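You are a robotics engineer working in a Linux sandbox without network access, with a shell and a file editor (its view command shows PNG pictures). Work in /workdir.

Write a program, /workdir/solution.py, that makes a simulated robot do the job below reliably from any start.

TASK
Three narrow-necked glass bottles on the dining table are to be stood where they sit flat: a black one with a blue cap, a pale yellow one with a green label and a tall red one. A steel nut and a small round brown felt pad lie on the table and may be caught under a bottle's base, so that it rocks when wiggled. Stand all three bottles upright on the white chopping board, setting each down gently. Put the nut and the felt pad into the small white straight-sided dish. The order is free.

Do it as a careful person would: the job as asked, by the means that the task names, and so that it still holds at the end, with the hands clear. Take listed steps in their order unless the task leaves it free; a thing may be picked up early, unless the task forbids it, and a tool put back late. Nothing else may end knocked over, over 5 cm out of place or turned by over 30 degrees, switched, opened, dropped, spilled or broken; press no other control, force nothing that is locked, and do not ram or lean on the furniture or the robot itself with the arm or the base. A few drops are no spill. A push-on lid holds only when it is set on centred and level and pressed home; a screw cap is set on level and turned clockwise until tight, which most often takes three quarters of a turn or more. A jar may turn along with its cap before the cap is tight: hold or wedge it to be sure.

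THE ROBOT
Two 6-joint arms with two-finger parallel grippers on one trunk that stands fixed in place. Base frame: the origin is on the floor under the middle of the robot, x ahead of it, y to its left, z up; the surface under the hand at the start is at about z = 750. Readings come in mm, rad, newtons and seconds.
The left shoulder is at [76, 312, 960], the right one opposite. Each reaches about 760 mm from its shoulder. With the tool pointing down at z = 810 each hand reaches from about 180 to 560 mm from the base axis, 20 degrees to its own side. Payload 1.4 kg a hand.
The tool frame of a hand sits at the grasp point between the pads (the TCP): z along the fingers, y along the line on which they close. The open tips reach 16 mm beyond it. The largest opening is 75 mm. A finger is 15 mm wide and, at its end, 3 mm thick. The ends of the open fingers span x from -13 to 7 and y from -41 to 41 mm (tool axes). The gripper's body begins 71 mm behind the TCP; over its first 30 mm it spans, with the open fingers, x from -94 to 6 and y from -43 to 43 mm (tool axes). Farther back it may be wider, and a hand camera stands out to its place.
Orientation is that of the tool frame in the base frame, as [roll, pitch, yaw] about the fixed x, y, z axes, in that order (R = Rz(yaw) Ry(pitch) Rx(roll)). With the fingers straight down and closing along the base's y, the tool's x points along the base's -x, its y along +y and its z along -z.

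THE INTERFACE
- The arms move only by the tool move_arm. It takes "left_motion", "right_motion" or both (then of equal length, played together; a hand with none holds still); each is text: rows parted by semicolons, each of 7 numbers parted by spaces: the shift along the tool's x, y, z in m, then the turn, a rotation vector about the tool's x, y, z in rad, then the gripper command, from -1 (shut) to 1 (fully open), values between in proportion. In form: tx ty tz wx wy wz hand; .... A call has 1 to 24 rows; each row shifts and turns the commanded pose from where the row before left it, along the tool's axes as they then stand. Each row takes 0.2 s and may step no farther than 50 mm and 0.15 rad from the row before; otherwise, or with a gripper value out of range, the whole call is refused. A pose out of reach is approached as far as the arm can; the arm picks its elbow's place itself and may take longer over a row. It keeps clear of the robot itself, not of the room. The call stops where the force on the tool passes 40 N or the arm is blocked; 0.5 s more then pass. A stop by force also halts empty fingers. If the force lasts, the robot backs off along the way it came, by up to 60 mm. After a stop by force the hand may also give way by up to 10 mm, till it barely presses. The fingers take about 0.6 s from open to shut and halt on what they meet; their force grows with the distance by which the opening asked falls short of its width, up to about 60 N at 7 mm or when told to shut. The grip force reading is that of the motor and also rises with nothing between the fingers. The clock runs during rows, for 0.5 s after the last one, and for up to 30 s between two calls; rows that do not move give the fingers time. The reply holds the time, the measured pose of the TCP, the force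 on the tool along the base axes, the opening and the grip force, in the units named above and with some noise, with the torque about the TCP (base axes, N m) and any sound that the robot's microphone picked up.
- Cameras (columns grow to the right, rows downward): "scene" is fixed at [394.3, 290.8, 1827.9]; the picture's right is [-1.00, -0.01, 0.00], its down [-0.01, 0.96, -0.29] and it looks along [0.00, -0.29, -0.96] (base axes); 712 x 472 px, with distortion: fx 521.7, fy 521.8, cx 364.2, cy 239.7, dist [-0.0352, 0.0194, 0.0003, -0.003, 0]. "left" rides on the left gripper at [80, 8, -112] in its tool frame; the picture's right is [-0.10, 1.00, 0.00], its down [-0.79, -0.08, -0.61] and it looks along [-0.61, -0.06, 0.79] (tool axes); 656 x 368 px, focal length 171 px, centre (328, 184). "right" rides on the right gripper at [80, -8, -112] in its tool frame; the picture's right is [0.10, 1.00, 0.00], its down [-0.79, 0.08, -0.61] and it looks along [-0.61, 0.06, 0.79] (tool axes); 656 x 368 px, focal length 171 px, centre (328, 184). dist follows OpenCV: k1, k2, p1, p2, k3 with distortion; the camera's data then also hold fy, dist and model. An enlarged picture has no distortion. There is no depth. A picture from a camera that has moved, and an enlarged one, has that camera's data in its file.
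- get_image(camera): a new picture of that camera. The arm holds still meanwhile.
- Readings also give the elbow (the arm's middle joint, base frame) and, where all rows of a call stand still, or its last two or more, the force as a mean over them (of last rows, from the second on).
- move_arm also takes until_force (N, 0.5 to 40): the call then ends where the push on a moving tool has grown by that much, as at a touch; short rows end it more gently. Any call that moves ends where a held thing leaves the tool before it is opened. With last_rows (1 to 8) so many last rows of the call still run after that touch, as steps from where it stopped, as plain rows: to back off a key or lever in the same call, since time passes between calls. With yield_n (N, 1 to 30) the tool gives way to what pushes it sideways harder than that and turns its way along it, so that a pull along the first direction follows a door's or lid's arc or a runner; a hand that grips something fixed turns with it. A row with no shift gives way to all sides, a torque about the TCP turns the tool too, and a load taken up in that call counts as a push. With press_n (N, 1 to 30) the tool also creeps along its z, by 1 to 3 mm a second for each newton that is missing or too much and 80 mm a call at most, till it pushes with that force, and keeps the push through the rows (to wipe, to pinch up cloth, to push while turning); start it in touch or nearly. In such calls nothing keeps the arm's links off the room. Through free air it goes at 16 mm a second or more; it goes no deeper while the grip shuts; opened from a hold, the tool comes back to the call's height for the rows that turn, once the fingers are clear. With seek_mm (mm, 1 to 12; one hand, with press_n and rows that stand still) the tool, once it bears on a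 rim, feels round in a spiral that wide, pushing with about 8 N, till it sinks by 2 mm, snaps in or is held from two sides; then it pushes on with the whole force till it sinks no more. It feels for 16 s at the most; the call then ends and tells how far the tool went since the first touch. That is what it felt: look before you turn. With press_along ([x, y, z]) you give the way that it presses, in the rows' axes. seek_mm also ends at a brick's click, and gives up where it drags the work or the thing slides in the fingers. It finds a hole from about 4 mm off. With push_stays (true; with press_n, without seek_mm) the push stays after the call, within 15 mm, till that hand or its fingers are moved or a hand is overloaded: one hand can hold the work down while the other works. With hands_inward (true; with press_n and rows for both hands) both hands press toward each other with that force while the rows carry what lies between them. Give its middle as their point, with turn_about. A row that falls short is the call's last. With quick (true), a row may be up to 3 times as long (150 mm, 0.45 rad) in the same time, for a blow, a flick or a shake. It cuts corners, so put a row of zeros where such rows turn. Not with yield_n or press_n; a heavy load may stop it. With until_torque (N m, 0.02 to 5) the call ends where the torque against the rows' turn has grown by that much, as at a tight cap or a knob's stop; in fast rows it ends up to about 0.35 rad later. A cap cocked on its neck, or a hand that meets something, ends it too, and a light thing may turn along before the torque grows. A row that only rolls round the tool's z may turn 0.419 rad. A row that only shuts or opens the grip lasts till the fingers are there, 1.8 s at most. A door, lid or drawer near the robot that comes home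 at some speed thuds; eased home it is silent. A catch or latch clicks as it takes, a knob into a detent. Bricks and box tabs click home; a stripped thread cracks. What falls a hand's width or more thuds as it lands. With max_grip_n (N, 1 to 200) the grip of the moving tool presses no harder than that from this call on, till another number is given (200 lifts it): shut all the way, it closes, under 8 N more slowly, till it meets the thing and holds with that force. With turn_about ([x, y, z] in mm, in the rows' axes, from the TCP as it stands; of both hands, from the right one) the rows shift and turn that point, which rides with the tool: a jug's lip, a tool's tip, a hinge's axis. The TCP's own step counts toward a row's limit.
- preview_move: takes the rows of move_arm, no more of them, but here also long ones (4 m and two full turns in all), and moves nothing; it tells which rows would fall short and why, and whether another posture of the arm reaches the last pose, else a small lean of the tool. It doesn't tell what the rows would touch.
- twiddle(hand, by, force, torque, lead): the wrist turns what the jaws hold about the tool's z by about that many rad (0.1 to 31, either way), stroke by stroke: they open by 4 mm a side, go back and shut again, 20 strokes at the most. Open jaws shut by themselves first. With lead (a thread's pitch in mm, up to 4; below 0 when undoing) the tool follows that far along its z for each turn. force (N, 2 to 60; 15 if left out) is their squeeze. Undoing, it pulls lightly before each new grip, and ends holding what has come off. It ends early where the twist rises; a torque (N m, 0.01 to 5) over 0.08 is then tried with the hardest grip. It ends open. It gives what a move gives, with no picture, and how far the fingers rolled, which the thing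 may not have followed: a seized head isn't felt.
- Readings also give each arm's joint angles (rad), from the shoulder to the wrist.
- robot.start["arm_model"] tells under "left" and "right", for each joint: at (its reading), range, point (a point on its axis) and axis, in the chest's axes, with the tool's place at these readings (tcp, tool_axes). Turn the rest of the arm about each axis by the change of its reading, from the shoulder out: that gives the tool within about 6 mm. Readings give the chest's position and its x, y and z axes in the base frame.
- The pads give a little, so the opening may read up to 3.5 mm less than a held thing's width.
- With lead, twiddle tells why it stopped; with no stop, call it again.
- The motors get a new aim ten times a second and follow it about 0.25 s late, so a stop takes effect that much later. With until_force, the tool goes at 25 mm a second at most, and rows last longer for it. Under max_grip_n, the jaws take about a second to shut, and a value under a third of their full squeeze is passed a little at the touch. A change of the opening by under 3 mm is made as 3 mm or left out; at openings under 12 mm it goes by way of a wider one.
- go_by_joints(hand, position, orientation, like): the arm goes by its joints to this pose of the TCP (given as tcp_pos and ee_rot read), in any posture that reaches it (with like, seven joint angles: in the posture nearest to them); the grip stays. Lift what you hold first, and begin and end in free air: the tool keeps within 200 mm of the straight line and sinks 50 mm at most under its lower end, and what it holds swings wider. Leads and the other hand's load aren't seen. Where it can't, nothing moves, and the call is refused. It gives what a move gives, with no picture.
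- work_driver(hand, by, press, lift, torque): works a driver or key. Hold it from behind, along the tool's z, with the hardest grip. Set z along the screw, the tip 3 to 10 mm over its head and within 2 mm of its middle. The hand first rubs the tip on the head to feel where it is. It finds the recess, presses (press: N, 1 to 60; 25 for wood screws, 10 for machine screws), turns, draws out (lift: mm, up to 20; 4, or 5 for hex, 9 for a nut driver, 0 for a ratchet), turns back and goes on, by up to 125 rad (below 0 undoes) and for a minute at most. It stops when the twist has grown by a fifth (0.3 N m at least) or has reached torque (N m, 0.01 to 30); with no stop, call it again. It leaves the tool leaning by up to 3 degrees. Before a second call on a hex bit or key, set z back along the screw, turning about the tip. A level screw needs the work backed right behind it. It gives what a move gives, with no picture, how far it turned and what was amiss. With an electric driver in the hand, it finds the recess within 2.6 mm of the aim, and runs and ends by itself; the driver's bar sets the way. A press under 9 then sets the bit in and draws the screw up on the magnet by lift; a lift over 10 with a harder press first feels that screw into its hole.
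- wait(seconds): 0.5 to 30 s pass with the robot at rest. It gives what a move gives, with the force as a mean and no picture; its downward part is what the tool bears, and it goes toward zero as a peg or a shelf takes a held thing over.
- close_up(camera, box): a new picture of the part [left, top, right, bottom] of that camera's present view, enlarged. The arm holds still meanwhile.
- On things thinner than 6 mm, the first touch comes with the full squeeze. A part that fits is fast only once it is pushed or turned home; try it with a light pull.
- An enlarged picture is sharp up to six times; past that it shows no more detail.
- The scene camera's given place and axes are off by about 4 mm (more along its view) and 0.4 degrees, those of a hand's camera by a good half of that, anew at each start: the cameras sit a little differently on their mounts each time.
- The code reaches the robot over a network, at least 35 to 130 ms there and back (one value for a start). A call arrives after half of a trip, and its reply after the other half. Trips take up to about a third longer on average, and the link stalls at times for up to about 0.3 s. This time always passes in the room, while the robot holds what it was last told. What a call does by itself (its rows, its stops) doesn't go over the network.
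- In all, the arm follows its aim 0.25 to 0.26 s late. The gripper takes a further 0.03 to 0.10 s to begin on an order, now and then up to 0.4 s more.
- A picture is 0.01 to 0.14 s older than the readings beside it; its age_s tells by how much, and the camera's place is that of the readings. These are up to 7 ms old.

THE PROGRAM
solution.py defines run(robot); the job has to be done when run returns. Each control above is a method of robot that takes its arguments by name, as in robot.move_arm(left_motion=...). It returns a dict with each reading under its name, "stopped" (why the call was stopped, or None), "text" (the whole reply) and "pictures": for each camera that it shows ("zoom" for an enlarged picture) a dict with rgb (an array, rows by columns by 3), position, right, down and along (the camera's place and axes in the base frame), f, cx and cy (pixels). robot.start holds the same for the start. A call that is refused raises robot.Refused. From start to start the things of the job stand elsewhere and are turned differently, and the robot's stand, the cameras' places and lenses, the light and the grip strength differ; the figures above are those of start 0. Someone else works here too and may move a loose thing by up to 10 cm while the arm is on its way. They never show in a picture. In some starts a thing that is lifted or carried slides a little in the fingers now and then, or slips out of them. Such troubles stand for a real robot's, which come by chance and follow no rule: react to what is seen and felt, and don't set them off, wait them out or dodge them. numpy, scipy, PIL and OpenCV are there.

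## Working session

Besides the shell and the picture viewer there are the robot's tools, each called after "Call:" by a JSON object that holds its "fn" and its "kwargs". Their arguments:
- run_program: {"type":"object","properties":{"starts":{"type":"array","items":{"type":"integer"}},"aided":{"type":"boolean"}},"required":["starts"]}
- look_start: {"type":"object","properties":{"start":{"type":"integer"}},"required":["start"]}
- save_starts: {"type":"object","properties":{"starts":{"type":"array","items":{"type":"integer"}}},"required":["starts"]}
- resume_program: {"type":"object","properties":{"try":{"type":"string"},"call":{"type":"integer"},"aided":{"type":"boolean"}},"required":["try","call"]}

Start 0 reads:
time: 0.0
left_tcp_pos: [250.8, 478.3, 1020.1]
left_ee_rot: [3.128, -0.002, -3.136]
left_force: [0.3, 0.2, 0.1]
left_torque: [0.02, -0.02, -0.03]
left_opening: 74.9
left_grasp_force: 0.0
left_joint angles: [-0.644, 0.091, 0.0, 1.571, 1.473, 1.583, -0.639]
left_elbow: [95.1, 325.9, 1223.0]
right_tcp_pos: [258.3, -90.4, 997.1]
right_ee_rot: [-3.14, 0.005, -3.138]
right_force: [0.6, 0.2, -0.9]
right_torque: [-0.01, 0.0, 0.04]
right_opening: 74.9
right_grasp_force: 0.0
right_joint angles: [0.716, 0.185, 0.0, 1.555, 1.4, 1.576, 0.712]
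right_elbow: [112.1, -255.0, 1220.1]
chest position: [0.1, 0.1, 960.2]
chest axes: [[1.0, -0.0002, 0.0], [0.0002, 1.0, 0.0], [0.0, 0.0, 1.0]]
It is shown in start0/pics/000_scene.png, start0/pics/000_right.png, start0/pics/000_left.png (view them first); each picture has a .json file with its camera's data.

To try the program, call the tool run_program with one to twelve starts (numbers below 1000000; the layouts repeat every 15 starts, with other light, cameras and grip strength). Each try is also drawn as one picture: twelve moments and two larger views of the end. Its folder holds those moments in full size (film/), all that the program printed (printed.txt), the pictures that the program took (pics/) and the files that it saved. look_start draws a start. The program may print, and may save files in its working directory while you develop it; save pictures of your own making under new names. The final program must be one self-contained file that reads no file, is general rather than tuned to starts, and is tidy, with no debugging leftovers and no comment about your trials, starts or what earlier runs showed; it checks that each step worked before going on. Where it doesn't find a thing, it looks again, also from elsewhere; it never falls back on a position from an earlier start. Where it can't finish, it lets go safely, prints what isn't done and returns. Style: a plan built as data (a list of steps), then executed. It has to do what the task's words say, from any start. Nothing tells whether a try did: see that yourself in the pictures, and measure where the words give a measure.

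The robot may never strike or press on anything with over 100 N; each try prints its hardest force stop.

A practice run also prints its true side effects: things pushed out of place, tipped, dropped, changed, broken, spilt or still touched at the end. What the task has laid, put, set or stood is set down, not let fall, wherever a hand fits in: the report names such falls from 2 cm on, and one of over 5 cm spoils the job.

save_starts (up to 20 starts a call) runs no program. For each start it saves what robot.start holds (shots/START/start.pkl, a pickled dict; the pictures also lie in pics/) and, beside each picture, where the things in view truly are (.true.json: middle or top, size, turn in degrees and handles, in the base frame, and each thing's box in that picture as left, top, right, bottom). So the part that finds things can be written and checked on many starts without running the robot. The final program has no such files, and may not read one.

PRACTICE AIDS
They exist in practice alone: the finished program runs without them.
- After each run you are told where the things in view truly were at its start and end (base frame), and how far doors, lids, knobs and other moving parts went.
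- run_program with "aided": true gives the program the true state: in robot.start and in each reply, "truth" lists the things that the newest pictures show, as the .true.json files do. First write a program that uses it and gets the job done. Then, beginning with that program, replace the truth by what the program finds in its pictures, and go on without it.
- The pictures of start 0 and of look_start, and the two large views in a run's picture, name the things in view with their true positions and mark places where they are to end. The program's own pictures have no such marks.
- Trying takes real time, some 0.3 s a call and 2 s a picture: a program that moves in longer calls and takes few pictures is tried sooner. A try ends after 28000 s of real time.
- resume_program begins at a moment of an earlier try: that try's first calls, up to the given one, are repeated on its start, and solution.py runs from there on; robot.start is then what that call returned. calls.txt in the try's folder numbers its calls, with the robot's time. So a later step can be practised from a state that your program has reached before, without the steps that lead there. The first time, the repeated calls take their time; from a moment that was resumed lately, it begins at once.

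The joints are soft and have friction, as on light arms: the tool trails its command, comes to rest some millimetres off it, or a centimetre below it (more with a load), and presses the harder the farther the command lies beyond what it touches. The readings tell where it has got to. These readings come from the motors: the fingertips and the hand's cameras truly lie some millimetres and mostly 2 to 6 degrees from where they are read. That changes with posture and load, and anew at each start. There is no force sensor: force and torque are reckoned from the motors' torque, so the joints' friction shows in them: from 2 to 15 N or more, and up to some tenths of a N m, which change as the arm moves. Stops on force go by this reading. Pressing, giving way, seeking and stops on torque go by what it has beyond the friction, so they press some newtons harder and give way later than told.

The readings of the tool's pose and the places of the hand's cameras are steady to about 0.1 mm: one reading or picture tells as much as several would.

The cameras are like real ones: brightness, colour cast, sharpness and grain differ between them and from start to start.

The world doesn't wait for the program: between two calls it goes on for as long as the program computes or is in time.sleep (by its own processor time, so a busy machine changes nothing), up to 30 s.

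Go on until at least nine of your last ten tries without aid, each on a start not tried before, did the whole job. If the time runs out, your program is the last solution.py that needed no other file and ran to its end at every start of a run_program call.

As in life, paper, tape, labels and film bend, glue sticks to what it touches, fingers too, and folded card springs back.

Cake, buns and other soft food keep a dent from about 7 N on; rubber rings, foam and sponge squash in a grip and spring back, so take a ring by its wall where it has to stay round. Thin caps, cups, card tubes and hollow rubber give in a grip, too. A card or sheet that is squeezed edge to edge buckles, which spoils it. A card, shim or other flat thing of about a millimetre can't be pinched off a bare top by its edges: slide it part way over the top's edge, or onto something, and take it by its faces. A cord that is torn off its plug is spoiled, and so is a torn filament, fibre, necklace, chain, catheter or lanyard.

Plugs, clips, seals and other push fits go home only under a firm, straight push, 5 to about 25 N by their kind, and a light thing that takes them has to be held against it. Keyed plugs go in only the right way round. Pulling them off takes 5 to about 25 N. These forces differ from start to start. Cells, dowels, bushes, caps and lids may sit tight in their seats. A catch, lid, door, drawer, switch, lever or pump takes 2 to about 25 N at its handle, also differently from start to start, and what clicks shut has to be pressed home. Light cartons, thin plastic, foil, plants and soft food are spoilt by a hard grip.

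```bash
cd /workdir; ls -laR . | head -50; cat start0/pics/*.json; nproc; free -g; python3 -c "import numpy, scipy, cv2, PIL; print(numpy.__version__, scipy.__version__, cv2.__version__, PIL.__version__)"; python3 --version; pip list 2>/dev/null
```

```text
.:
total 16
drwxr-xr-x  4 agent agent 4096 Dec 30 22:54 .
drwxr-xr-x 22 root  root  4096 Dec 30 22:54 ..
drwxr-xr-x  2 agent agent 4096 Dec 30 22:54 pics
drwxr-xr-x  3 agent agent 4096 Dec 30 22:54 start0

./pics:
total 8
drwxr-xr-x 2 agent agent 4096 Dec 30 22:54 .
drwxr-xr-x 4 agent agent 4096 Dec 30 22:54 ..

./start0:
total 12
drwxr-xr-x 3 agent agent 4096 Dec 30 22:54 .
drwxr-xr-x 4 agent agent 4096 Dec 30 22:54 ..
drwxr-xr-x 2 agent agent 4096 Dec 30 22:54 pics

./start0/pics:
total 1220
drwxr-xr-x 2 agent agent   4096 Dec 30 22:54 .
drwxr-xr-x 3 agent agent   4096 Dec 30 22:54 ..
-rw-r--r-- 1 agent agent    194 Jan  1  1970 000_left.json
-rw-r--r-- 1 agent agent 337608 Jan  1  1970 000_left.png
-rw-r--r-- 1 agent agent    197 Jan  1  1970 000_right.json
-rw-r--r-- 1 agent agent 379796 Jan  1  1970 000_right.png
-rw-r--r-- 1 agent agent    275 Jan  1  1970 000_scene.json
-rw-r--r-- 1 agent agent 504800 Jan  1  1970 000_scene.png
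{"position": [171.1, 485.4, 1132.9], "right": [0.093, 0.9956, 0.013], "down": [0.7887, -0.0817, 0.6092], "along": [0.6076, -0.0464, -0.7929], "f": 170.6, "cx": 328.0, "cy": 184.0, "age_s": 0.02}{"position": [178.5, -97.4, 1108.6], "right": [-0.1004, 0.9949, -0.0028], "down": [0.7838, 0.0808, 0.6157], "along": [0.6129, 0.0595, -0.7879], "f": 170.6, "cx": 328.0, "cy": 184.0, "age_s": 0.023}{"position": [394.3, 290.8, 1827.9], "right": [-0.9999, -0.0148, 0.0], "down": [-0.0142, 0.9555, -0.2948], "along": [0.0044, -0.2948, -0.9556], "f": 521.7, "cx": 364.2, "cy": 239.7, "fy": 521.8, "dist": [-0.0352, 0.0194, 0.0003, -0.003, 0], "model": "radial", "age_s": 0.025}2
               total        used        free      shared  buff/cache   available
Mem:               3           0           3           0           0           3
Swap:              0           0           0
2.3.5 1.16.1 4.12.0 12.3.0
Python 3.13.15
```

View /workdir/start0/pics/000_scene.png

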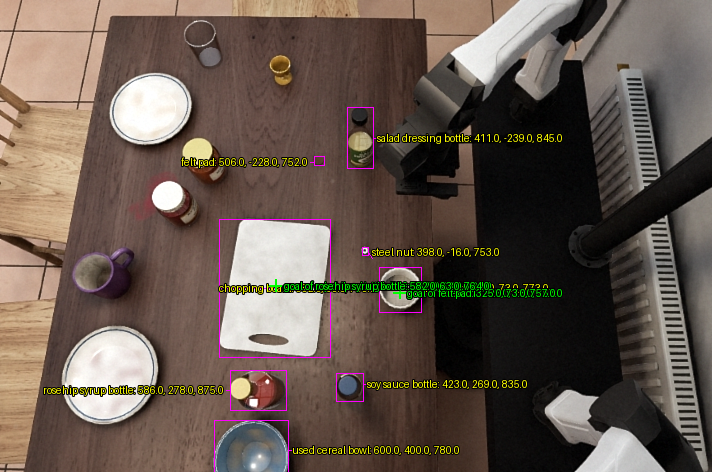

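View /workdir/start0/pics/000_right.png

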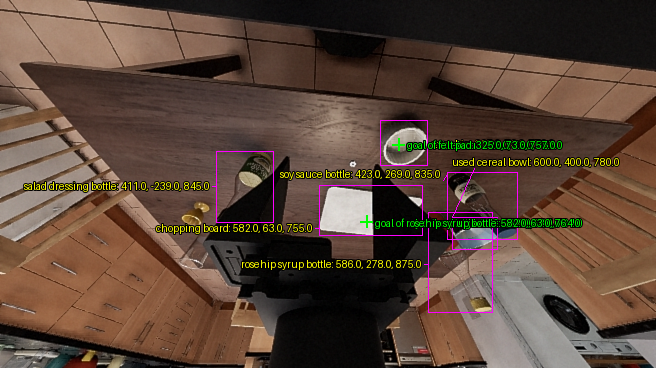

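View /workdir/start0/pics/000_left.png

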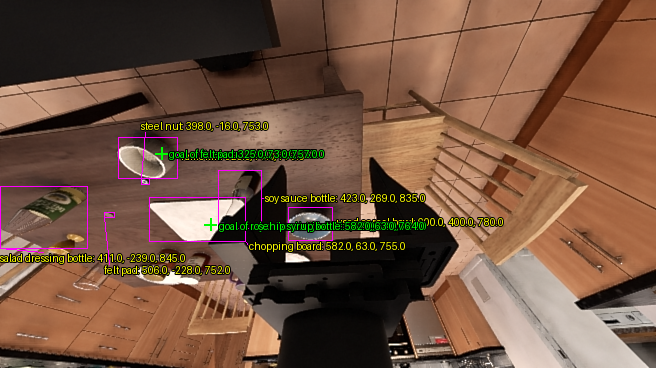

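Call:
{"fn": "save_starts", "kwargs": {"starts": [0,1,2,3,4,5,6,7,8,9,10,11,12,13,14]}}

```text
shots/0: start.pkl, pics/000_scene.true.json, pics/000_right.true.json, pics/000_left.true.json
shots/1: start.pkl, pics/000_scene.true.json, pics/000_right.true.json, pics/000_left.true.json
shots/2: start.pkl, pics/000_scene.true.json, pics/000_right.true.json, pics/000_left.true.json
shots/3: start.pkl, pics/000_scene.true.json, pics/000_right.true.json, pics/000_left.true.json
shots/4: start.pkl, pics/000_scene.true.json, pics/000_right.true.json, pics/000_left.true.json
shots/5: start.pkl, pics/000_scene.true.json, pics/000_right.true.json, pics/000_left.true.json
shots/6: start.pkl, pics/000_scene.true.json, pics/000_right.true.json, pics/000_left.true.json
shots/7: start.pkl, pics/000_scene.true.json, pics/000_right.true.json, pics/000_left.true.json
shots/8: start.pkl, pics/000_scene.true.json, pics/000_right.true.json, pics/000_left.true.json
shots/9: start.pkl, pics/000_scene.true.json, pics/000_right.true.json, pics/000_left.true.json
shots/10: start.pkl, pics/000_scene.true.json, pics/000_right.true.json, pics/000_left.true.json
shots/11: start.pkl, pics/000_scene.true.json, pics/000_right.true.json, pics/000_left.true.json
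shots/12: start.pkl, pics/000_scene.true.json, pics/000_right.true.json, pics/000_left.true.json
shots/13: start.pkl, pics/000_scene.true.json, pics/000_right.true.json, pics/000_left.true.json
shots/14: start.pkl, pics/000_scene.true.json, pics/000_right.true.json, pics/000_left.true.json
```

```bash
cd /workdir; ls -la shots/0 shots/0/pics; cat shots/0/pics/000_scene.true.json; echo; python3 -c "
import pickle
d=pickle.load(open('shots/0/start.pkl','rb'))
for k,v in d.items():
    if k=='pictures':
        for c,p in v.items():
            print(c,{a:(b if a!='rgb' else b.shape) for a,b in p.items()})
    else: print(k,repr(v))
"
```

```text
shots/0:
total 2416
drwxr-xr-x  3 agent agent    4096 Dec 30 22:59 .
drwxr-xr-x 17 agent agent    4096 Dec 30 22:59 ..
drwxr-xr-x  2 agent agent    4096 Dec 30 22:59 pics
-rw-r--r--  1 agent agent 2461348 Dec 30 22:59 start.pkl

shots/0/pics:
total 1244
drwxr-xr-x 2 agent agent   4096 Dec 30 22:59 .
drwxr-xr-x 3 agent agent   4096 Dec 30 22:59 ..
-rw-r--r-- 1 agent agent    194 Jan  1  1970 000_left.json
-rw-r--r-- 1 agent agent 337302 Jan  1  1970 000_left.png
-rw-r--r-- 1 agent agent   1384 Jan  1  1970 000_left.true.json
-rw-r--r-- 1 agent agent    197 Jan  1  1970 000_right.json
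-rw-r--r-- 1 agent agent 384377 Jan  1  1970 000_right.png
-rw-r--r-- 1 agent agent   1358 Jan  1  1970 000_right.true.json
-rw-r--r-- 1 agent agent    275 Jan  1  1970 000_scene.json
-rw-r--r-- 1 agent agent 514628 Jan  1  1970 000_scene.png
-rw-r--r-- 1 agent agent   1416 Jan  1  1970 000_scene.true.json
{"time_s": 0.0, "things": [{"name": "soy sauce bottle", "centre": [423.0, 269.0, 835.0], "size": [50.0, 50.0, 170.0], "yaw": -45.0, "tilt": 0, "foot_top_z": [750.0, 920.0], "box": [336, 373, 363, 401]}, {"name": "chopping board", "centre": [582.0, 63.0, 755.0], "size": [280.0, 200.0, 11.0], "yaw": 85.0, "tilt": 0, "foot_top_z": [750.0, 761.0], "box": [219, 219, 330, 357]}, {"name": "steel nut", "centre": [398.0, -16.0, 753.0], "size": [15.0, 15.0, 6.0], "yaw": 4.0, "tilt": 0, "foot_top_z": [750.0, 756.0], "box": [362, 247, 368, 255]}, {"name": "ramekin", "centre": [325.0, 73.0, 773.0], "size": [84.0, 82.0, 45.0], "yaw": -121.0, "tilt": 0, "foot_top_z": [750.0, 795.0], "box": [379, 267, 421, 312]}, {"name": "salad dressing bottle", "centre": [411.0, -239.0, 845.0], "size": [56.0, 56.0, 190.0], "yaw": -138.0, "tilt": 0, "foot_top_z": [750.0, 940.0], "box": [347, 107, 373, 168]}, {"name": "felt pad", "centre": [506.0, -228.0, 752.0], "size": [22.0, 22.0, 4.0], "yaw": -155.0, "tilt": 0, "foot_top_z": [750.0, 754.0], "box": [314, 156, 324, 165]}, {"name": "rosehip syrup bottle", "centre": [586.0, 278.0, 875.0], "size": [68.0, 68.0, 250.0], "yaw": 102.0, "tilt": 0, "foot_top_z": [750.0, 1000.0], "box": [230, 370, 286, 410]}, {"name": "used cereal bowl", "centre": [600.0, 400.0, 780.0], "size": [136.0, 133.0, 59.0], "yaw": -90.0, "tilt": 0, "foot_top_z": [750.0, 809.0], "box": [214, 420, 288, 483]}]}
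stopped None
text 'time: 0.0\nleft_tcp_pos: [250.8, 478.3, 1020.1]\nleft_ee_rot: [3.128, -0.002, -3.136]\nleft_force: [0.3, 0.2, 0.1]\nleft_torque: [0.02, -0.02, -0.03]\nleft_opening: 74.9\nleft_grasp_force: 0.0\nleft_joint angles: [-0.644, 0.091, 0.0, 1.571, 1.473, 1.583, -0.639]\nleft_elbow: [95.1, 325.9, 1223.0]\nright_tcp_pos: [258.3, -90.4, 997.1]\nright_ee_rot: [-3.14, 0.005, -3.138]\nright_force: [0.6, 0.2, -0.9]\nright_torque: [-0.01, 0.0, 0.04]\nright_opening: 74.9\nright_grasp_force: 0.0\nright_joint angles: [0.716, 0.185, 0.0, 1.555, 1.4, 1.576, 0.712]\nright_elbow: [112.1, -255.0, 1220.1]\nchest position: [0.1, 0.1, 960.2]\nchest axes: [[1.0, -0.0002, 0.0], [0.0002, 1.0, 0.0], [0.0, 0.0, 1.0]]'
time 0.0
left_tcp_pos [250.8, 478.3, 1020.1]
left_ee_rot [3.128, -0.002, -3.136]
left_force [0.3, 0.2, 0.1]
left_torque [0.02, -0.02, -0.03]
left_opening 74.9
left_grasp_force 0.0
left_joint angles [-0.644, 0.091, 0.0, 1.571, 1.473, 1.583, -0.639]
left_elbow [95.1, 325.9, 1223.0]
right_tcp_pos [258.3, -90.4, 997.1]
right_ee_rot [-3.14, 0.005, -3.138]
right_force [0.6, 0.2, -0.9]
right_torque [-0.01, 0.0, 0.04]
right_opening 74.9
right_grasp_force 0.0
right_joint angles [0.716, 0.185, 0.0, 1.555, 1.4, 1.576, 0.712]
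right_elbow [112.1, -255.0, 1220.1]
chest position [0.1, 0.1, 960.2]
chest axes [[1.0, -0.0002, 0.0], [0.0002, 1.0, 0.0], [0.0, 0.0, 1.0]]
scene {'position': array([ 394.3,  290.8, 1827.9]), 'right': array([-0.9999, -0.0148,  0.    ]), 'down': array([-0.0142,  0.9555, -0.2948]), 'along': array([ 0.0044, -0.2948, -0.9556]), 'f': 521.7, 'cx': 364.2, 'cy': 239.7, 'fy': 521.8, 'dist': array([-0.0352,  0.0194,  0.0003, -0.003 ,  0.    ]), 'model': 'radial', 'age_s': 0.025, 'rgb': (472, 712, 3)}
right {'position': array([ 178.5,  -97.4, 1108.6]), 'right': array([-0.1004,  0.9949, -0.0028]), 'down': array([0.7838, 0.0808, 0.6157]), 'along': array([ 0.6129,  0.0595, -0.7879]), 'f': 170.6, 'cx': 328.0, 'cy': 184.0, 'age_s': 0.023, 'rgb': (368, 656, 3)}
left {'position': array([ 171.1,  485.4, 1132.9]), 'right': array([0.093 , 0.9956, 0.013 ]), 'down': array([ 0.7887, -0.0817,  0.6092]), 'along': array([ 0.6076, -0.0464, -0.7929]), 'f': 170.6, 'cx': 328.0, 'cy': 184.0, 'age_s': 0.02, 'rgb': (368, 656, 3)}
arm_model {'left': {'at': [-0.64438, 0.09041, 0.0, 1.57167, 1.47306, 1.58232, -0.63931], 'range': [[-2.58309, 3.01942], [-1.53589, 2.05949], [0.0, 0.0], [0.03491, 3.05433], [-1.53589, 1.53589], [0.03491, 3.10669], [-2.05949, 2.05949]], 'point': [[60.0, 300.0, -40.9], [76.0, 312.0, 0.0], [76.0, 312.0, 0.0], [95.0, 326.3, 262.9], [294.5, 476.1, 300.4], [326.4, 500.2, 226.6], [294.8, 476.9, 191.1]], 'axis': [[0.0, 0.0, -1.0], [-0.6007, 0.7995, 0.0], [0.0, 0.0, 0.0], [-0.6007, 0.7995, 0.0], [-0.6007, 0.7995, 0.0], [0.7995, 0.6007, 0.0065], [0.0017, -0.0131, 0.9999]], 'slides': [False, False, False, False, False, False, False], 'tcp': [250.6, 478.4, 60.1], 'tool_axes': [[-1.0, -0.0052, 0.0017], [-0.0052, 0.9999, 0.0131], [-0.0017, 0.0131, -0.9999]]}, 'right': {'at': [0.71628, 0.18466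, 0.0, 1.55509, 1.39958, 1.57586, 0.71262], 'range': [[-2.58309, 3.01942], [-1.53589, 2.05949], [0.0, 0.0], [0.03491, 3.05433], [-1.53589, 1.53589], [0.03491, 3.10669], [-2.05949, 2.05949]], 'point': [[60.0, -300.0, -40.9], [75.1, -286.9, 0.0], [75.1, -286.9, 0.0], [111.6, -255.0, 259.5], [301.4, -89.9, 277.5], [331.3, -63.8, 203.6], [301.7, -89.8, 168.2]], 'axis': [[0.0, 0.0, 1.0], [-0.6565, 0.7543, 0.0], [0.0, 0.0, 0.0], [-0.6565, 0.7543, 0.0], [-0.6565, 0.7543, 0.0], [-0.7543, -0.6565, -0.0022], [0.0051, -0.0024, -1.0]], 'slides': [False, False, False, False, False, False, False], 'tcp': [258.4, -90.3, 37.0], 'tool_axes': [[-1.0, -0.0036, -0.005], [-0.0036, 1.0, -0.0024], [0.0051, -0.0024, -1.0]]}}
```

```bash
cd /workdir; python3 -c "
import pickle, json
for s in range(15):
    d=pickle.load(open(f'shots/{s}/start.pkl','rb'))
    p=d['pictures']['scene']
    print('---',s,d['left_tcp_pos'],d['right_tcp_pos'],d['chest position'],p['position'],p['along'],p['f'],p['rgb'].shape, d['pictures']['left']['f'],d['pictures']['left']['rgb'].shape)
    seen={}
    for c in ['scene','left','right']:
        for t in json.load(open(f'shots/{s}/pics/000_{c}.true.json'))['things']:
            seen.setdefault(t['name'],(t,[]))[1].append(c[0])
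    for n,(t,c) in sorted(seen.items()):
        print('   ',n,t['centre'],t['size'],t['yaw'],t['tilt'],t['foot_top_z'],c)
"
python3 -c "
from PIL import Image
for k in range(4):
    im=Image.new('RGB',(712*2,472*2))
    for i in range(4):
        s=k*4+i
        if s<15: im.paste(Image.open(f'/workdir/shots/{s}/pics/000_scene.png'),((i%2)*712,(i//2)*472))
    im.save(f'/workdir/m{k}.png')
"
```

```text
--- 0 [250.8, 478.3, 1020.1] [258.3, -90.4, 997.1] [0.1, 0.1, 960.2] [ 394.3  290.8 1827.9] [ 0.0044 -0.2948 -0.9556] 521.7 (472, 712, 3) 170.6 (368, 656, 3)
    chopping board [582.0, 63.0, 755.0] [280.0, 200.0, 11.0] 85.0 0 [750.0, 761.0] ['s', 'l', 'r']
    felt pad [506.0, -228.0, 752.0] [22.0, 22.0, 4.0] -155.0 0 [750.0, 754.0] ['s', 'l', 'r']
    ramekin [325.0, 73.0, 773.0] [84.0, 82.0, 45.0] -121.0 0 [750.0, 795.0] ['s', 'l', 'r']
    rosehip syrup bottle [586.0, 278.0, 875.0] [68.0, 68.0, 250.0] 102.0 0 [750.0, 1000.0] ['s', 'l', 'r']
    salad dressing bottle [411.0, -239.0, 845.0] [56.0, 56.0, 190.0] -138.0 0 [750.0, 940.0] ['s', 'l', 'r']
    soy sauce bottle [423.0, 269.0, 835.0] [50.0, 50.0, 170.0] -45.0 0 [750.0, 920.0] ['s', 'l', 'r']
    steel nut [398.0, -16.0, 753.0] [15.0, 15.0, 6.0] 4.0 0 [750.0, 756.0] ['s', 'l', 'r']
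    used cereal bowl [600.0, 400.0, 780.0] [136.0, 133.0, 59.0] -90.0 0 [750.0, 809.0] ['s', 'l', 'r']
--- 1 [264.7, 456.7, 996.3] [257.1, -87.7, 997.7] [0.1, -0.1, 960.1] [ 653.4  319.6 1842.2] [-0.2984 -0.319  -0.8995] 583.2 (472, 712, 3) 170.6 (368, 656, 3)
    chopping board [633.0, 58.0, 755.0] [280.0, 200.0, 11.0] 3.0 0 [750.0, 761.0] ['s', 'l', 'r']
    felt pad [488.0, -301.0, 752.0] [22.0, 22.0, 4.0] -66.0 0 [750.0, 754.0] ['s', 'l', 'r']
    ramekin [312.0, -130.0, 773.0] [84.0, 82.0, 45.0] -10.0 0 [750.0, 795.0] ['s', 'l', 'r']
    rosehip syrup bottle [553.0, 230.0, 875.0] [68.0, 68.0, 250.0] 31.0 0 [750.0, 1000.0] ['s', 'l', 'r']
    salad dressing bottle [330.0, -327.0, 845.0] [56.0, 56.0, 190.0] -176.0 0 [750.0, 940.0] ['s', 'l', 'r']
    soy sauce bottle [414.0, 216.0, 835.0] [50.0, 50.0, 170.0] 46.0 0 [750.0, 920.0] ['s', 'l', 'r']
    steel nut [328.0, 60.0, 753.0] [15.0, 15.0, 6.0] 49.0 0 [750.0, 756.0] ['s', 'l', 'r']
    used cereal bowl [600.0, 400.0, 780.0] [136.0, 133.0, 59.0] -90.0 0 [750.0, 809.0] ['s', 'l', 'r']
--- 2 [258.9, 470.4, 996.9] [304.3, -133.8, 997.6] [0.1, 0.0, 960.0] [ 551.9  172.3 1829.5] [-0.1929 -0.1658 -0.9671] 576.7 (472, 712, 3) 170.6 (368, 656, 3)
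    chopping board [590.0, -30.0, 755.0] [280.0, 200.0, 11.0] -90.0 0 [750.0, 761.0] ['s', 'l', 'r']
    felt pad [400.0, -110.0, 752.0] [22.0, 22.0, 4.0] -23.0 0 [750.0, 754.0] ['s', 'l', 'r']
    ramekin [395.0, 31.0, 773.0] [84.0, 82.0, 45.0] -24.0 0 [750.0, 795.0] ['s', 'l', 'r']
    rosehip syrup bottle [505.0, 256.0, 875.0] [68.0, 68.0, 250.0] 96.0 0 [750.0, 1000.0] ['s', 'l', 'r']
    salad dressing bottle [389.0, -339.0, 845.0] [56.0, 56.0, 190.0] 61.0 0 [750.0, 940.0] ['s', 'l', 'r']
    soy sauce bottle [404.0, 244.0, 835.0] [50.0, 50.0, 170.0] 100.0 0 [750.0, 920.0] ['s', 'l', 'r']
    steel nut [277.0, 132.0, 753.0] [15.0, 15.0, 6.0] 101.0 0 [750.0, 756.0] ['s', 'l', 'r']
    used cereal bowl [600.0, 400.0, 780.0] [136.0, 133.0, 59.0] -90.0 0 [750.0, 809.0] ['s', 'l', 'r']
--- 3 [284.9, 173.8, 1032.6] [306.3, -130.3, 997.4] [-0.1, 0.1, 960.1] [ 709.3    8.8 1732.7] [-0.3405  0.0906 -0.9359] 453.2 (472, 712, 3) 170.6 (368, 656, 3)
    chopping board [590.0, 20.0, 755.0] [280.0, 200.0, 11.0] -90.0 0 [750.0, 761.0] ['s', 'l', 'r']
    felt pad [358.0, -158.0, 752.0] [22.0, 22.0, 4.0] -160.0 0 [750.0, 754.0] ['s', 'l', 'r']
    ramekin [381.0, 0.0, 773.0] [84.0, 82.0, 45.0] -92.0 0 [750.0, 795.0] ['s', 'l', 'r']
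    rosehip syrup bottle [596.0, 283.0, 875.0] [68.0, 68.0, 250.0] 117.0 0 [750.0, 1000.0] ['s', 'l', 'r']
    salad dressing bottle [506.0, -171.0, 845.0] [56.0, 56.0, 190.0] -106.0 0 [750.0, 940.0] ['s', 'l', 'r']
    soy sauce bottle [389.0, 112.0, 835.0] [50.0, 50.0, 170.0] -10.0 0 [750.0, 920.0] ['s', 'l', 'r']
    steel nut [300.0, 114.0, 753.0] [15.0, 15.0, 6.0] 23.0 0 [750.0, 756.0] ['s', 'l', 'r']
--- 4 [306.6, 134.3, 997.4] [287.9, -168.5, 996.9] [0.2, 0.1, 960.1] [ 438.4  346.4 2074.6] [-0.0567 -0.3028 -0.9514] 611.7 (472, 712, 3) 170.6 (368, 656, 3)
    chopping board [590.0, -30.0, 755.0] [280.0, 200.0, 11.0] -90.0 0 [750.0, 761.0] ['s', 'l', 'r']
    felt pad [285.0, -195.0, 752.0] [22.0, 22.0, 4.0] -43.0 0 [750.0, 754.0] ['s', 'l', 'r']
    ramekin [300.0, -60.0, 773.0] [84.0, 82.0, 45.0] 66.0 0 [750.0, 795.0] ['s', 'l', 'r']
    rosehip syrup bottle [596.0, 231.0, 875.0] [68.0, 68.0, 250.0] 151.0 0 [750.0, 1000.0] ['s', 'l', 'r']
    salad dressing bottle [472.0, -316.0, 845.0] [56.0, 56.0, 190.0] -125.0 0 [750.0, 940.0] ['s', 'l', 'r']
    soy sauce bottle [396.0, 112.0, 835.0] [50.0, 50.0, 170.0] -47.0 0 [750.0, 920.0] ['s', 'l', 'r']
    steel nut [508.0, 188.0, 753.0] [15.0, 15.0, 6.0] -43.0 0 [750.0, 756.0] ['s', 'l', 'r']
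--- 5 [262.7, 72.4, 997.9] [288.4, -168.0, 1031.9] [-0.1, 0.0, 960.0] [ 702.  -501.7 2107. ] [-0.1973  0.3501 -0.9157] 610.4 (472, 712, 3) 170.6 (368, 656, 3)
    chopping board [590.0, -80.0, 755.0] [280.0, 200.0, 11.0] -90.0 0 [750.0, 761.0] ['s', 'l', 'r']
    felt pad [343.0, -302.0, 752.0] [22.0, 22.0, 4.0] -94.0 0 [750.0, 754.0] ['s', 'l', 'r']
    ramekin [297.0, -146.0, 773.0] [84.0, 82.0, 45.0] 167.0 0 [750.0, 795.0] ['s', 'l', 'r']
    rosehip syrup bottle [712.0, 180.0, 875.0] [68.0, 68.0, 250.0] -117.0 0 [750.0, 1000.0] ['s', 'l', 'r']
    salad dressing bottle [487.0, -390.0, 845.0] [56.0, 56.0, 190.0] 154.0 0 [750.0, 940.0] ['s', 'l', 'r']
    soy sauce bottle [342.0, 70.0, 835.0] [50.0, 50.0, 170.0] -180.0 0 [750.0, 920.0] ['s', 'l', 'r']
    steel nut [323.0, 169.0, 753.0] [15.0, 15.0, 6.0] 43.0 0 [750.0, 756.0] ['s', 'l', 'r']
--- 6 [259.5, 81.7, 997.6] [284.7, -173.7, 997.3] [-0.0, -0.1, 960.1] [ 952.2  335.2 1482.9] [-0.6821 -0.4126 -0.6037] 611.7 (472, 712, 3) 170.6 (368, 656, 3)
    chopping board [575.0, -137.0, 755.0] [280.0, 200.0, 11.0] -96.0 0 [750.0, 761.0] ['s', 'l', 'r']
    felt pad [369.0, -212.0, 752.0] [22.0, 22.0, 4.0] 156.0 0 [750.0, 754.0] ['s', 'l', 'r']
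    ramekin [346.0, -26.0, 773.0] [84.0, 82.0, 45.0] -130.0 0 [750.0, 795.0] ['s', 'l', 'r']
    rosehip syrup bottle [503.0, 180.0, 875.0] [68.0, 68.0, 250.0] -155.0 0 [750.0, 1000.0] ['s', 'l', 'r']
    salad dressing bottle [339.0, -297.0, 845.0] [56.0, 56.0, 190.0] -144.0 0 [750.0, 940.0] ['s', 'l', 'r']
    soy sauce bottle [303.0, 114.0, 835.0] [50.0, 50.0, 170.0] 169.0 0 [750.0, 920.0] ['s', 'l', 'r']
    steel nut [425.0, 90.0, 753.0] [15.0, 15.0, 6.0] -158.0 0 [750.0, 756.0] ['s', 'l', 'r']
--- 7 [286.2, 169.1, 997.6] [266.7, -61.1, 997.6] [-0.1, 0.0, 959.9] [ 585.4  403.  2077.8] [-0.1642 -0.3171 -0.9341] 611.7 (472, 712, 3) 170.6 (368, 656, 3)
    chopping board [586.0, -7.0, 755.0] [280.0, 200.0, 11.0] -85.0 0 [750.0, 761.0] ['s', 'l', 'r']
    felt pad [394.0, -36.0, 752.0] [22.0, 22.0, 4.0] 79.0 0 [750.0, 754.0] ['s', 'l', 'r']
    ramekin [390.0, 53.0, 773.0] [84.0, 82.0, 45.0] -115.0 0 [750.0, 795.0] ['s', 'l', 'r']
    rosehip syrup bottle [524.0, 311.0, 875.0] [68.0, 68.0, 250.0] -72.0 0 [750.0, 1000.0] ['s', 'l', 'r']
    salad dressing bottle [513.0, -271.0, 845.0] [56.0, 56.0, 190.0] 51.0 0 [750.0, 940.0] ['s', 'l', 'r']
    soy sauce bottle [288.0, 222.0, 835.0] [50.0, 50.0, 170.0] 125.0 0 [750.0, 920.0] ['s', 'l', 'r']
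    steel nut [415.0, 263.0, 753.0] [15.0, 15.0, 6.0] 127.0 0 [750.0, 756.0] ['s', 'l', 'r']
--- 8 [272.9, 190.7, 1016.1] [265.7, -57.8, 997.9] [0.1, -0.1, 960.0] [ 436.2 -127.2 2134.8] [-0.0749  0.1377 -0.9876] 611.7 (472, 712, 3) 170.6 (368, 656, 3)
    chopping board [579.0, 25.0, 755.0] [280.0, 200.0, 11.0] -91.0 0 [750.0, 761.0] ['s', 'l', 'r']
    felt pad [353.0, -257.0, 752.0] [22.0, 22.0, 4.0] 67.0 0 [750.0, 754.0] ['s', 'l', 'r']
    ramekin [353.0, 68.0, 773.0] [84.0, 82.0, 45.0] 62.0 0 [750.0, 795.0] ['s', 'l', 'r']
    rosehip syrup bottle [546.0, 246.0, 875.0] [68.0, 68.0, 250.0] -99.0 0 [750.0, 1000.0] ['s', 'l', 'r']
    salad dressing bottle [369.0, -60.0, 845.0] [56.0, 56.0, 190.0] -9.0 0 [750.0, 940.0] ['s', 'l', 'r']
    soy sauce bottle [301.0, 165.0, 835.0] [50.0, 50.0, 170.0] 91.0 0 [750.0, 920.0] ['s', 'l', 'r']
    steel nut [413.0, 296.0, 753.0] [15.0, 15.0, 6.0] -90.0 0 [750.0, 756.0] ['s', 'l', 'r']
--- 9 [257.6, 86.5, 996.5] [297.8, -151.2, 997.0] [0.2, 0.0, 960.1] [ 619.6  140.5 1719.6] [-0.318  -0.2012 -0.9265] 553.4 (472, 712, 3) 170.6 (368, 656, 3)
    chopping board [576.0, 24.0, 755.0] [280.0, 200.0, 11.0] 87.0 0 [750.0, 761.0] ['s', 'l', 'r']
    felt pad [306.0, -96.0, 752.0] [22.0, 22.0, 4.0] 58.0 0 [750.0, 754.0] ['s', 'l', 'r']
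    ramekin [387.0, -82.0, 773.0] [84.0, 82.0, 45.0] 131.0 0 [750.0, 795.0] ['s', 'l', 'r']
    rosehip syrup bottle [455.0, 275.0, 875.0] [68.0, 68.0, 250.0] 24.0 0 [750.0, 1000.0] ['s', 'l', 'r']
    salad dressing bottle [427.0, -306.0, 845.0] [56.0, 56.0, 190.0] -125.0 0 [750.0, 940.0] ['s', 'l', 'r']
    soy sauce bottle [311.0, 90.0, 835.0] [50.0, 50.0, 170.0] 6.0 0 [750.0, 920.0] ['s', 'l', 'r']
    steel nut [377.0, 68.0, 753.0] [15.0, 15.0, 6.0] 142.0 0 [750.0, 756.0] ['s', 'l', 'r']
--- 10 [263.6, 463.4, 996.1] [259.5, -86.6, 997.0] [-0.1, -0.2, 960.0] [ 373.5 -185.3 1835.5] [ 0.0288  0.2281 -0.9732] 503.8 (472, 712, 3) 170.6 (368, 656, 3)
    chopping board [590.0, 20.0, 755.0] [280.0, 200.0, 11.0] -90.0 0 [750.0, 761.0] ['s', 'l', 'r']
    felt pad [450.0, -256.0, 752.0] [22.0, 22.0, 4.0] -94.0 0 [750.0, 754.0] ['s', 'l', 'r']
    ramekin [425.0, -88.0, 773.0] [84.0, 82.0, 45.0] 71.0 0 [750.0, 795.0] ['s', 'l', 'r']
    rosehip syrup bottle [717.0, 272.0, 875.0] [68.0, 68.0, 250.0] -41.0 0 [750.0, 1000.0] ['s', 'l', 'r']
    salad dressing bottle [297.0, -215.0, 845.0] [56.0, 56.0, 190.0] -123.0 0 [750.0, 940.0] ['s', 'l', 'r']
    soy sauce bottle [442.0, 110.0, 835.0] [50.0, 50.0, 170.0] 25.0 0 [750.0, 920.0] ['s', 'l', 'r']
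    steel nut [340.0, 116.0, 753.0] [15.0, 15.0, 6.0] 70.0 0 [750.0, 756.0] ['s', 'l', 'r']
    used cereal bowl [600.0, 450.0, 780.0] [136.0, 133.0, 59.0] -90.0 0 [750.0, 809.0] ['s', 'l', 'r']
--- 11 [274.6, 445.1, 996.1] [290.6, -162.1, 997.9] [-0.1, 0.1, 960.1] [ 655.   168.6 1841.7] [-0.2377 -0.1575 -0.9585] 512.3 (472, 712, 3) 170.6 (368, 656, 3)
    chopping board [629.0, -37.0, 755.0] [280.0, 200.0, 11.0] -98.0 0 [750.0, 761.0] ['s', 'l', 'r']
    felt pad [530.0, -255.0, 752.0] [22.0, 22.0, 4.0] 119.0 0 [750.0, 754.0] ['s', 'l', 'r']
    ramekin [383.0, -42.0, 773.0] [84.0, 82.0, 45.0] 69.0 0 [750.0, 795.0] ['s', 'l', 'r']
    rosehip syrup bottle [663.0, 194.0, 875.0] [68.0, 68.0, 250.0] 70.0 0 [750.0, 1000.0] ['s', 'l', 'r']
    salad dressing bottle [326.0, -307.0, 845.0] [56.0, 56.0, 190.0] -74.0 0 [750.0, 940.0] ['s', 'l', 'r']
    soy sauce bottle [467.0, 206.0, 835.0] [50.0, 50.0, 170.0] 153.0 0 [750.0, 920.0] ['s', 'l', 'r']
    steel nut [457.0, -62.0, 753.0] [15.0, 15.0, 6.0] -90.0 0 [750.0, 756.0] ['s', 'l', 'r']
    used cereal bowl [600.0, 350.0, 780.0] [136.0, 133.0, 59.0] -90.0 0 [750.0, 809.0] ['s', 'l', 'r']
--- 12 [269.7, 457.1, 1019.3] [296.2, -156.8, 997.6] [-0.1, -0.1, 960.2] [ 821.8  680.2 1483.1] [-0.5086 -0.6479 -0.5671] 611.7 (472, 712, 3) 170.6 (368, 656, 3)
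    chopping board [590.0, -80.0, 755.0] [280.0, 200.0, 11.0] -90.0 0 [750.0, 761.0] ['s', 'l', 'r']
    felt pad [303.0, -149.0, 752.0] [22.0, 22.0, 4.0] 48.0 0 [750.0, 754.0] ['s', 'l', 'r']
    ramekin [405.0, -11.0, 773.0] [84.0, 82.0, 45.0] -66.0 0 [750.0, 795.0] ['s', 'l', 'r']
    rosehip syrup bottle [523.0, 132.0, 875.0] [68.0, 68.0, 250.0] 21.0 0 [750.0, 1000.0] ['s', 'l', 'r']
    salad dressing bottle [327.0, -260.0, 845.0] [56.0, 56.0, 190.0] 73.0 0 [750.0, 940.0] ['s', 'l', 'r']
    soy sauce bottle [515.0, 223.0, 835.0] [50.0, 50.0, 170.0] 150.0 0 [750.0, 920.0] ['s', 'l', 'r']
    steel nut [418.0, 147.0, 753.0] [15.0, 15.0, 6.0] 84.0 0 [750.0, 756.0] ['s', 'l', 'r']
    used cereal bowl [600.0, 350.0, 780.0] [136.0, 133.0, 59.0] -90.0 0 [750.0, 809.0] ['s', 'l', 'r']
--- 13 [304.5, 139.0, 997.2] [298.3, -146.9, 997.6] [-0.1, -0.1, 959.9] [ 454.9 -171.9 1781.7] [-0.0867  0.1667 -0.9822] 560.5 (472, 712, 3) 170.6 (368, 656, 3)
    chopping board [619.0, 1.0, 755.0] [280.0, 200.0, 11.0] 85.0 0 [750.0, 761.0] ['s', 'l', 'r']
    felt pad [495.0, -237.0, 752.0] [22.0, 22.0, 4.0] 9.0 0 [750.0, 754.0] ['s', 'l', 'r']
    ramekin [339.0, -58.0, 773.0] [84.0, 82.0, 45.0] 15.0 0 [750.0, 795.0] ['s', 'l', 'r']
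    rosehip syrup bottle [610.0, 239.0, 875.0] [68.0, 68.0, 250.0] 39.0 0 [750.0, 1000.0] ['s', 'l', 'r']
    salad dressing bottle [347.0, -168.0, 845.0] [56.0, 56.0, 190.0] 133.0 0 [750.0, 940.0] ['s', 'l', 'r']
    soy sauce bottle [354.0, 91.0, 835.0] [50.0, 50.0, 170.0] 149.0 0 [750.0, 920.0] ['s', 'l', 'r']
    steel nut [323.0, 16.0, 753.0] [15.0, 15.0, 6.0] 35.0 0 [750.0, 756.0] ['s', 'l', 'r']
--- 14 [272.1, 194.2, 1024.3] [312.5, -117.1, 997.6] [-0.1, 0.2, 959.9] [ 187.2  317.9 1743.2] [ 0.1616 -0.3187 -0.934 ] 528.2 (472, 712, 3) 170.6 (368, 656, 3)
    chopping board [590.0, 70.0, 755.0] [280.0, 200.0, 11.0] -90.0 0 [750.0, 761.0] ['s', 'l', 'r']
    egg cup [600.0, -350.0, 776.0] [47.0, 46.0, 52.0] -90.0 0 [750.0, 802.0] ['s', 'l', 'r']
    felt pad [306.0, -134.0, 752.0] [22.0, 22.0, 4.0] 42.0 0 [750.0, 754.0] ['s', 'l', 'r']
    ramekin [338.0, -37.0, 773.0] [84.0, 82.0, 45.0] -59.0 0 [750.0, 795.0] ['s', 'l', 'r']
    rosehip syrup bottle [566.0, 275.0, 875.0] [68.0, 68.0, 250.0] -99.0 0 [750.0, 1000.0] ['s', 'l', 'r']
    salad dressing bottle [338.0, -205.0, 845.0] [56.0, 56.0, 190.0] 174.0 0 [750.0, 940.0] ['s', 'l', 'r']
    soy sauce bottle [321.0, 297.0, 835.0] [50.0, 50.0, 170.0] 147.0 0 [750.0, 920.0] ['s', 'l', 'r']
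    steel nut [454.0, 174.0, 753.0] [15.0, 15.0, 6.0] -46.0 0 [750.0, 756.0] ['s', 'l', 'r']
```

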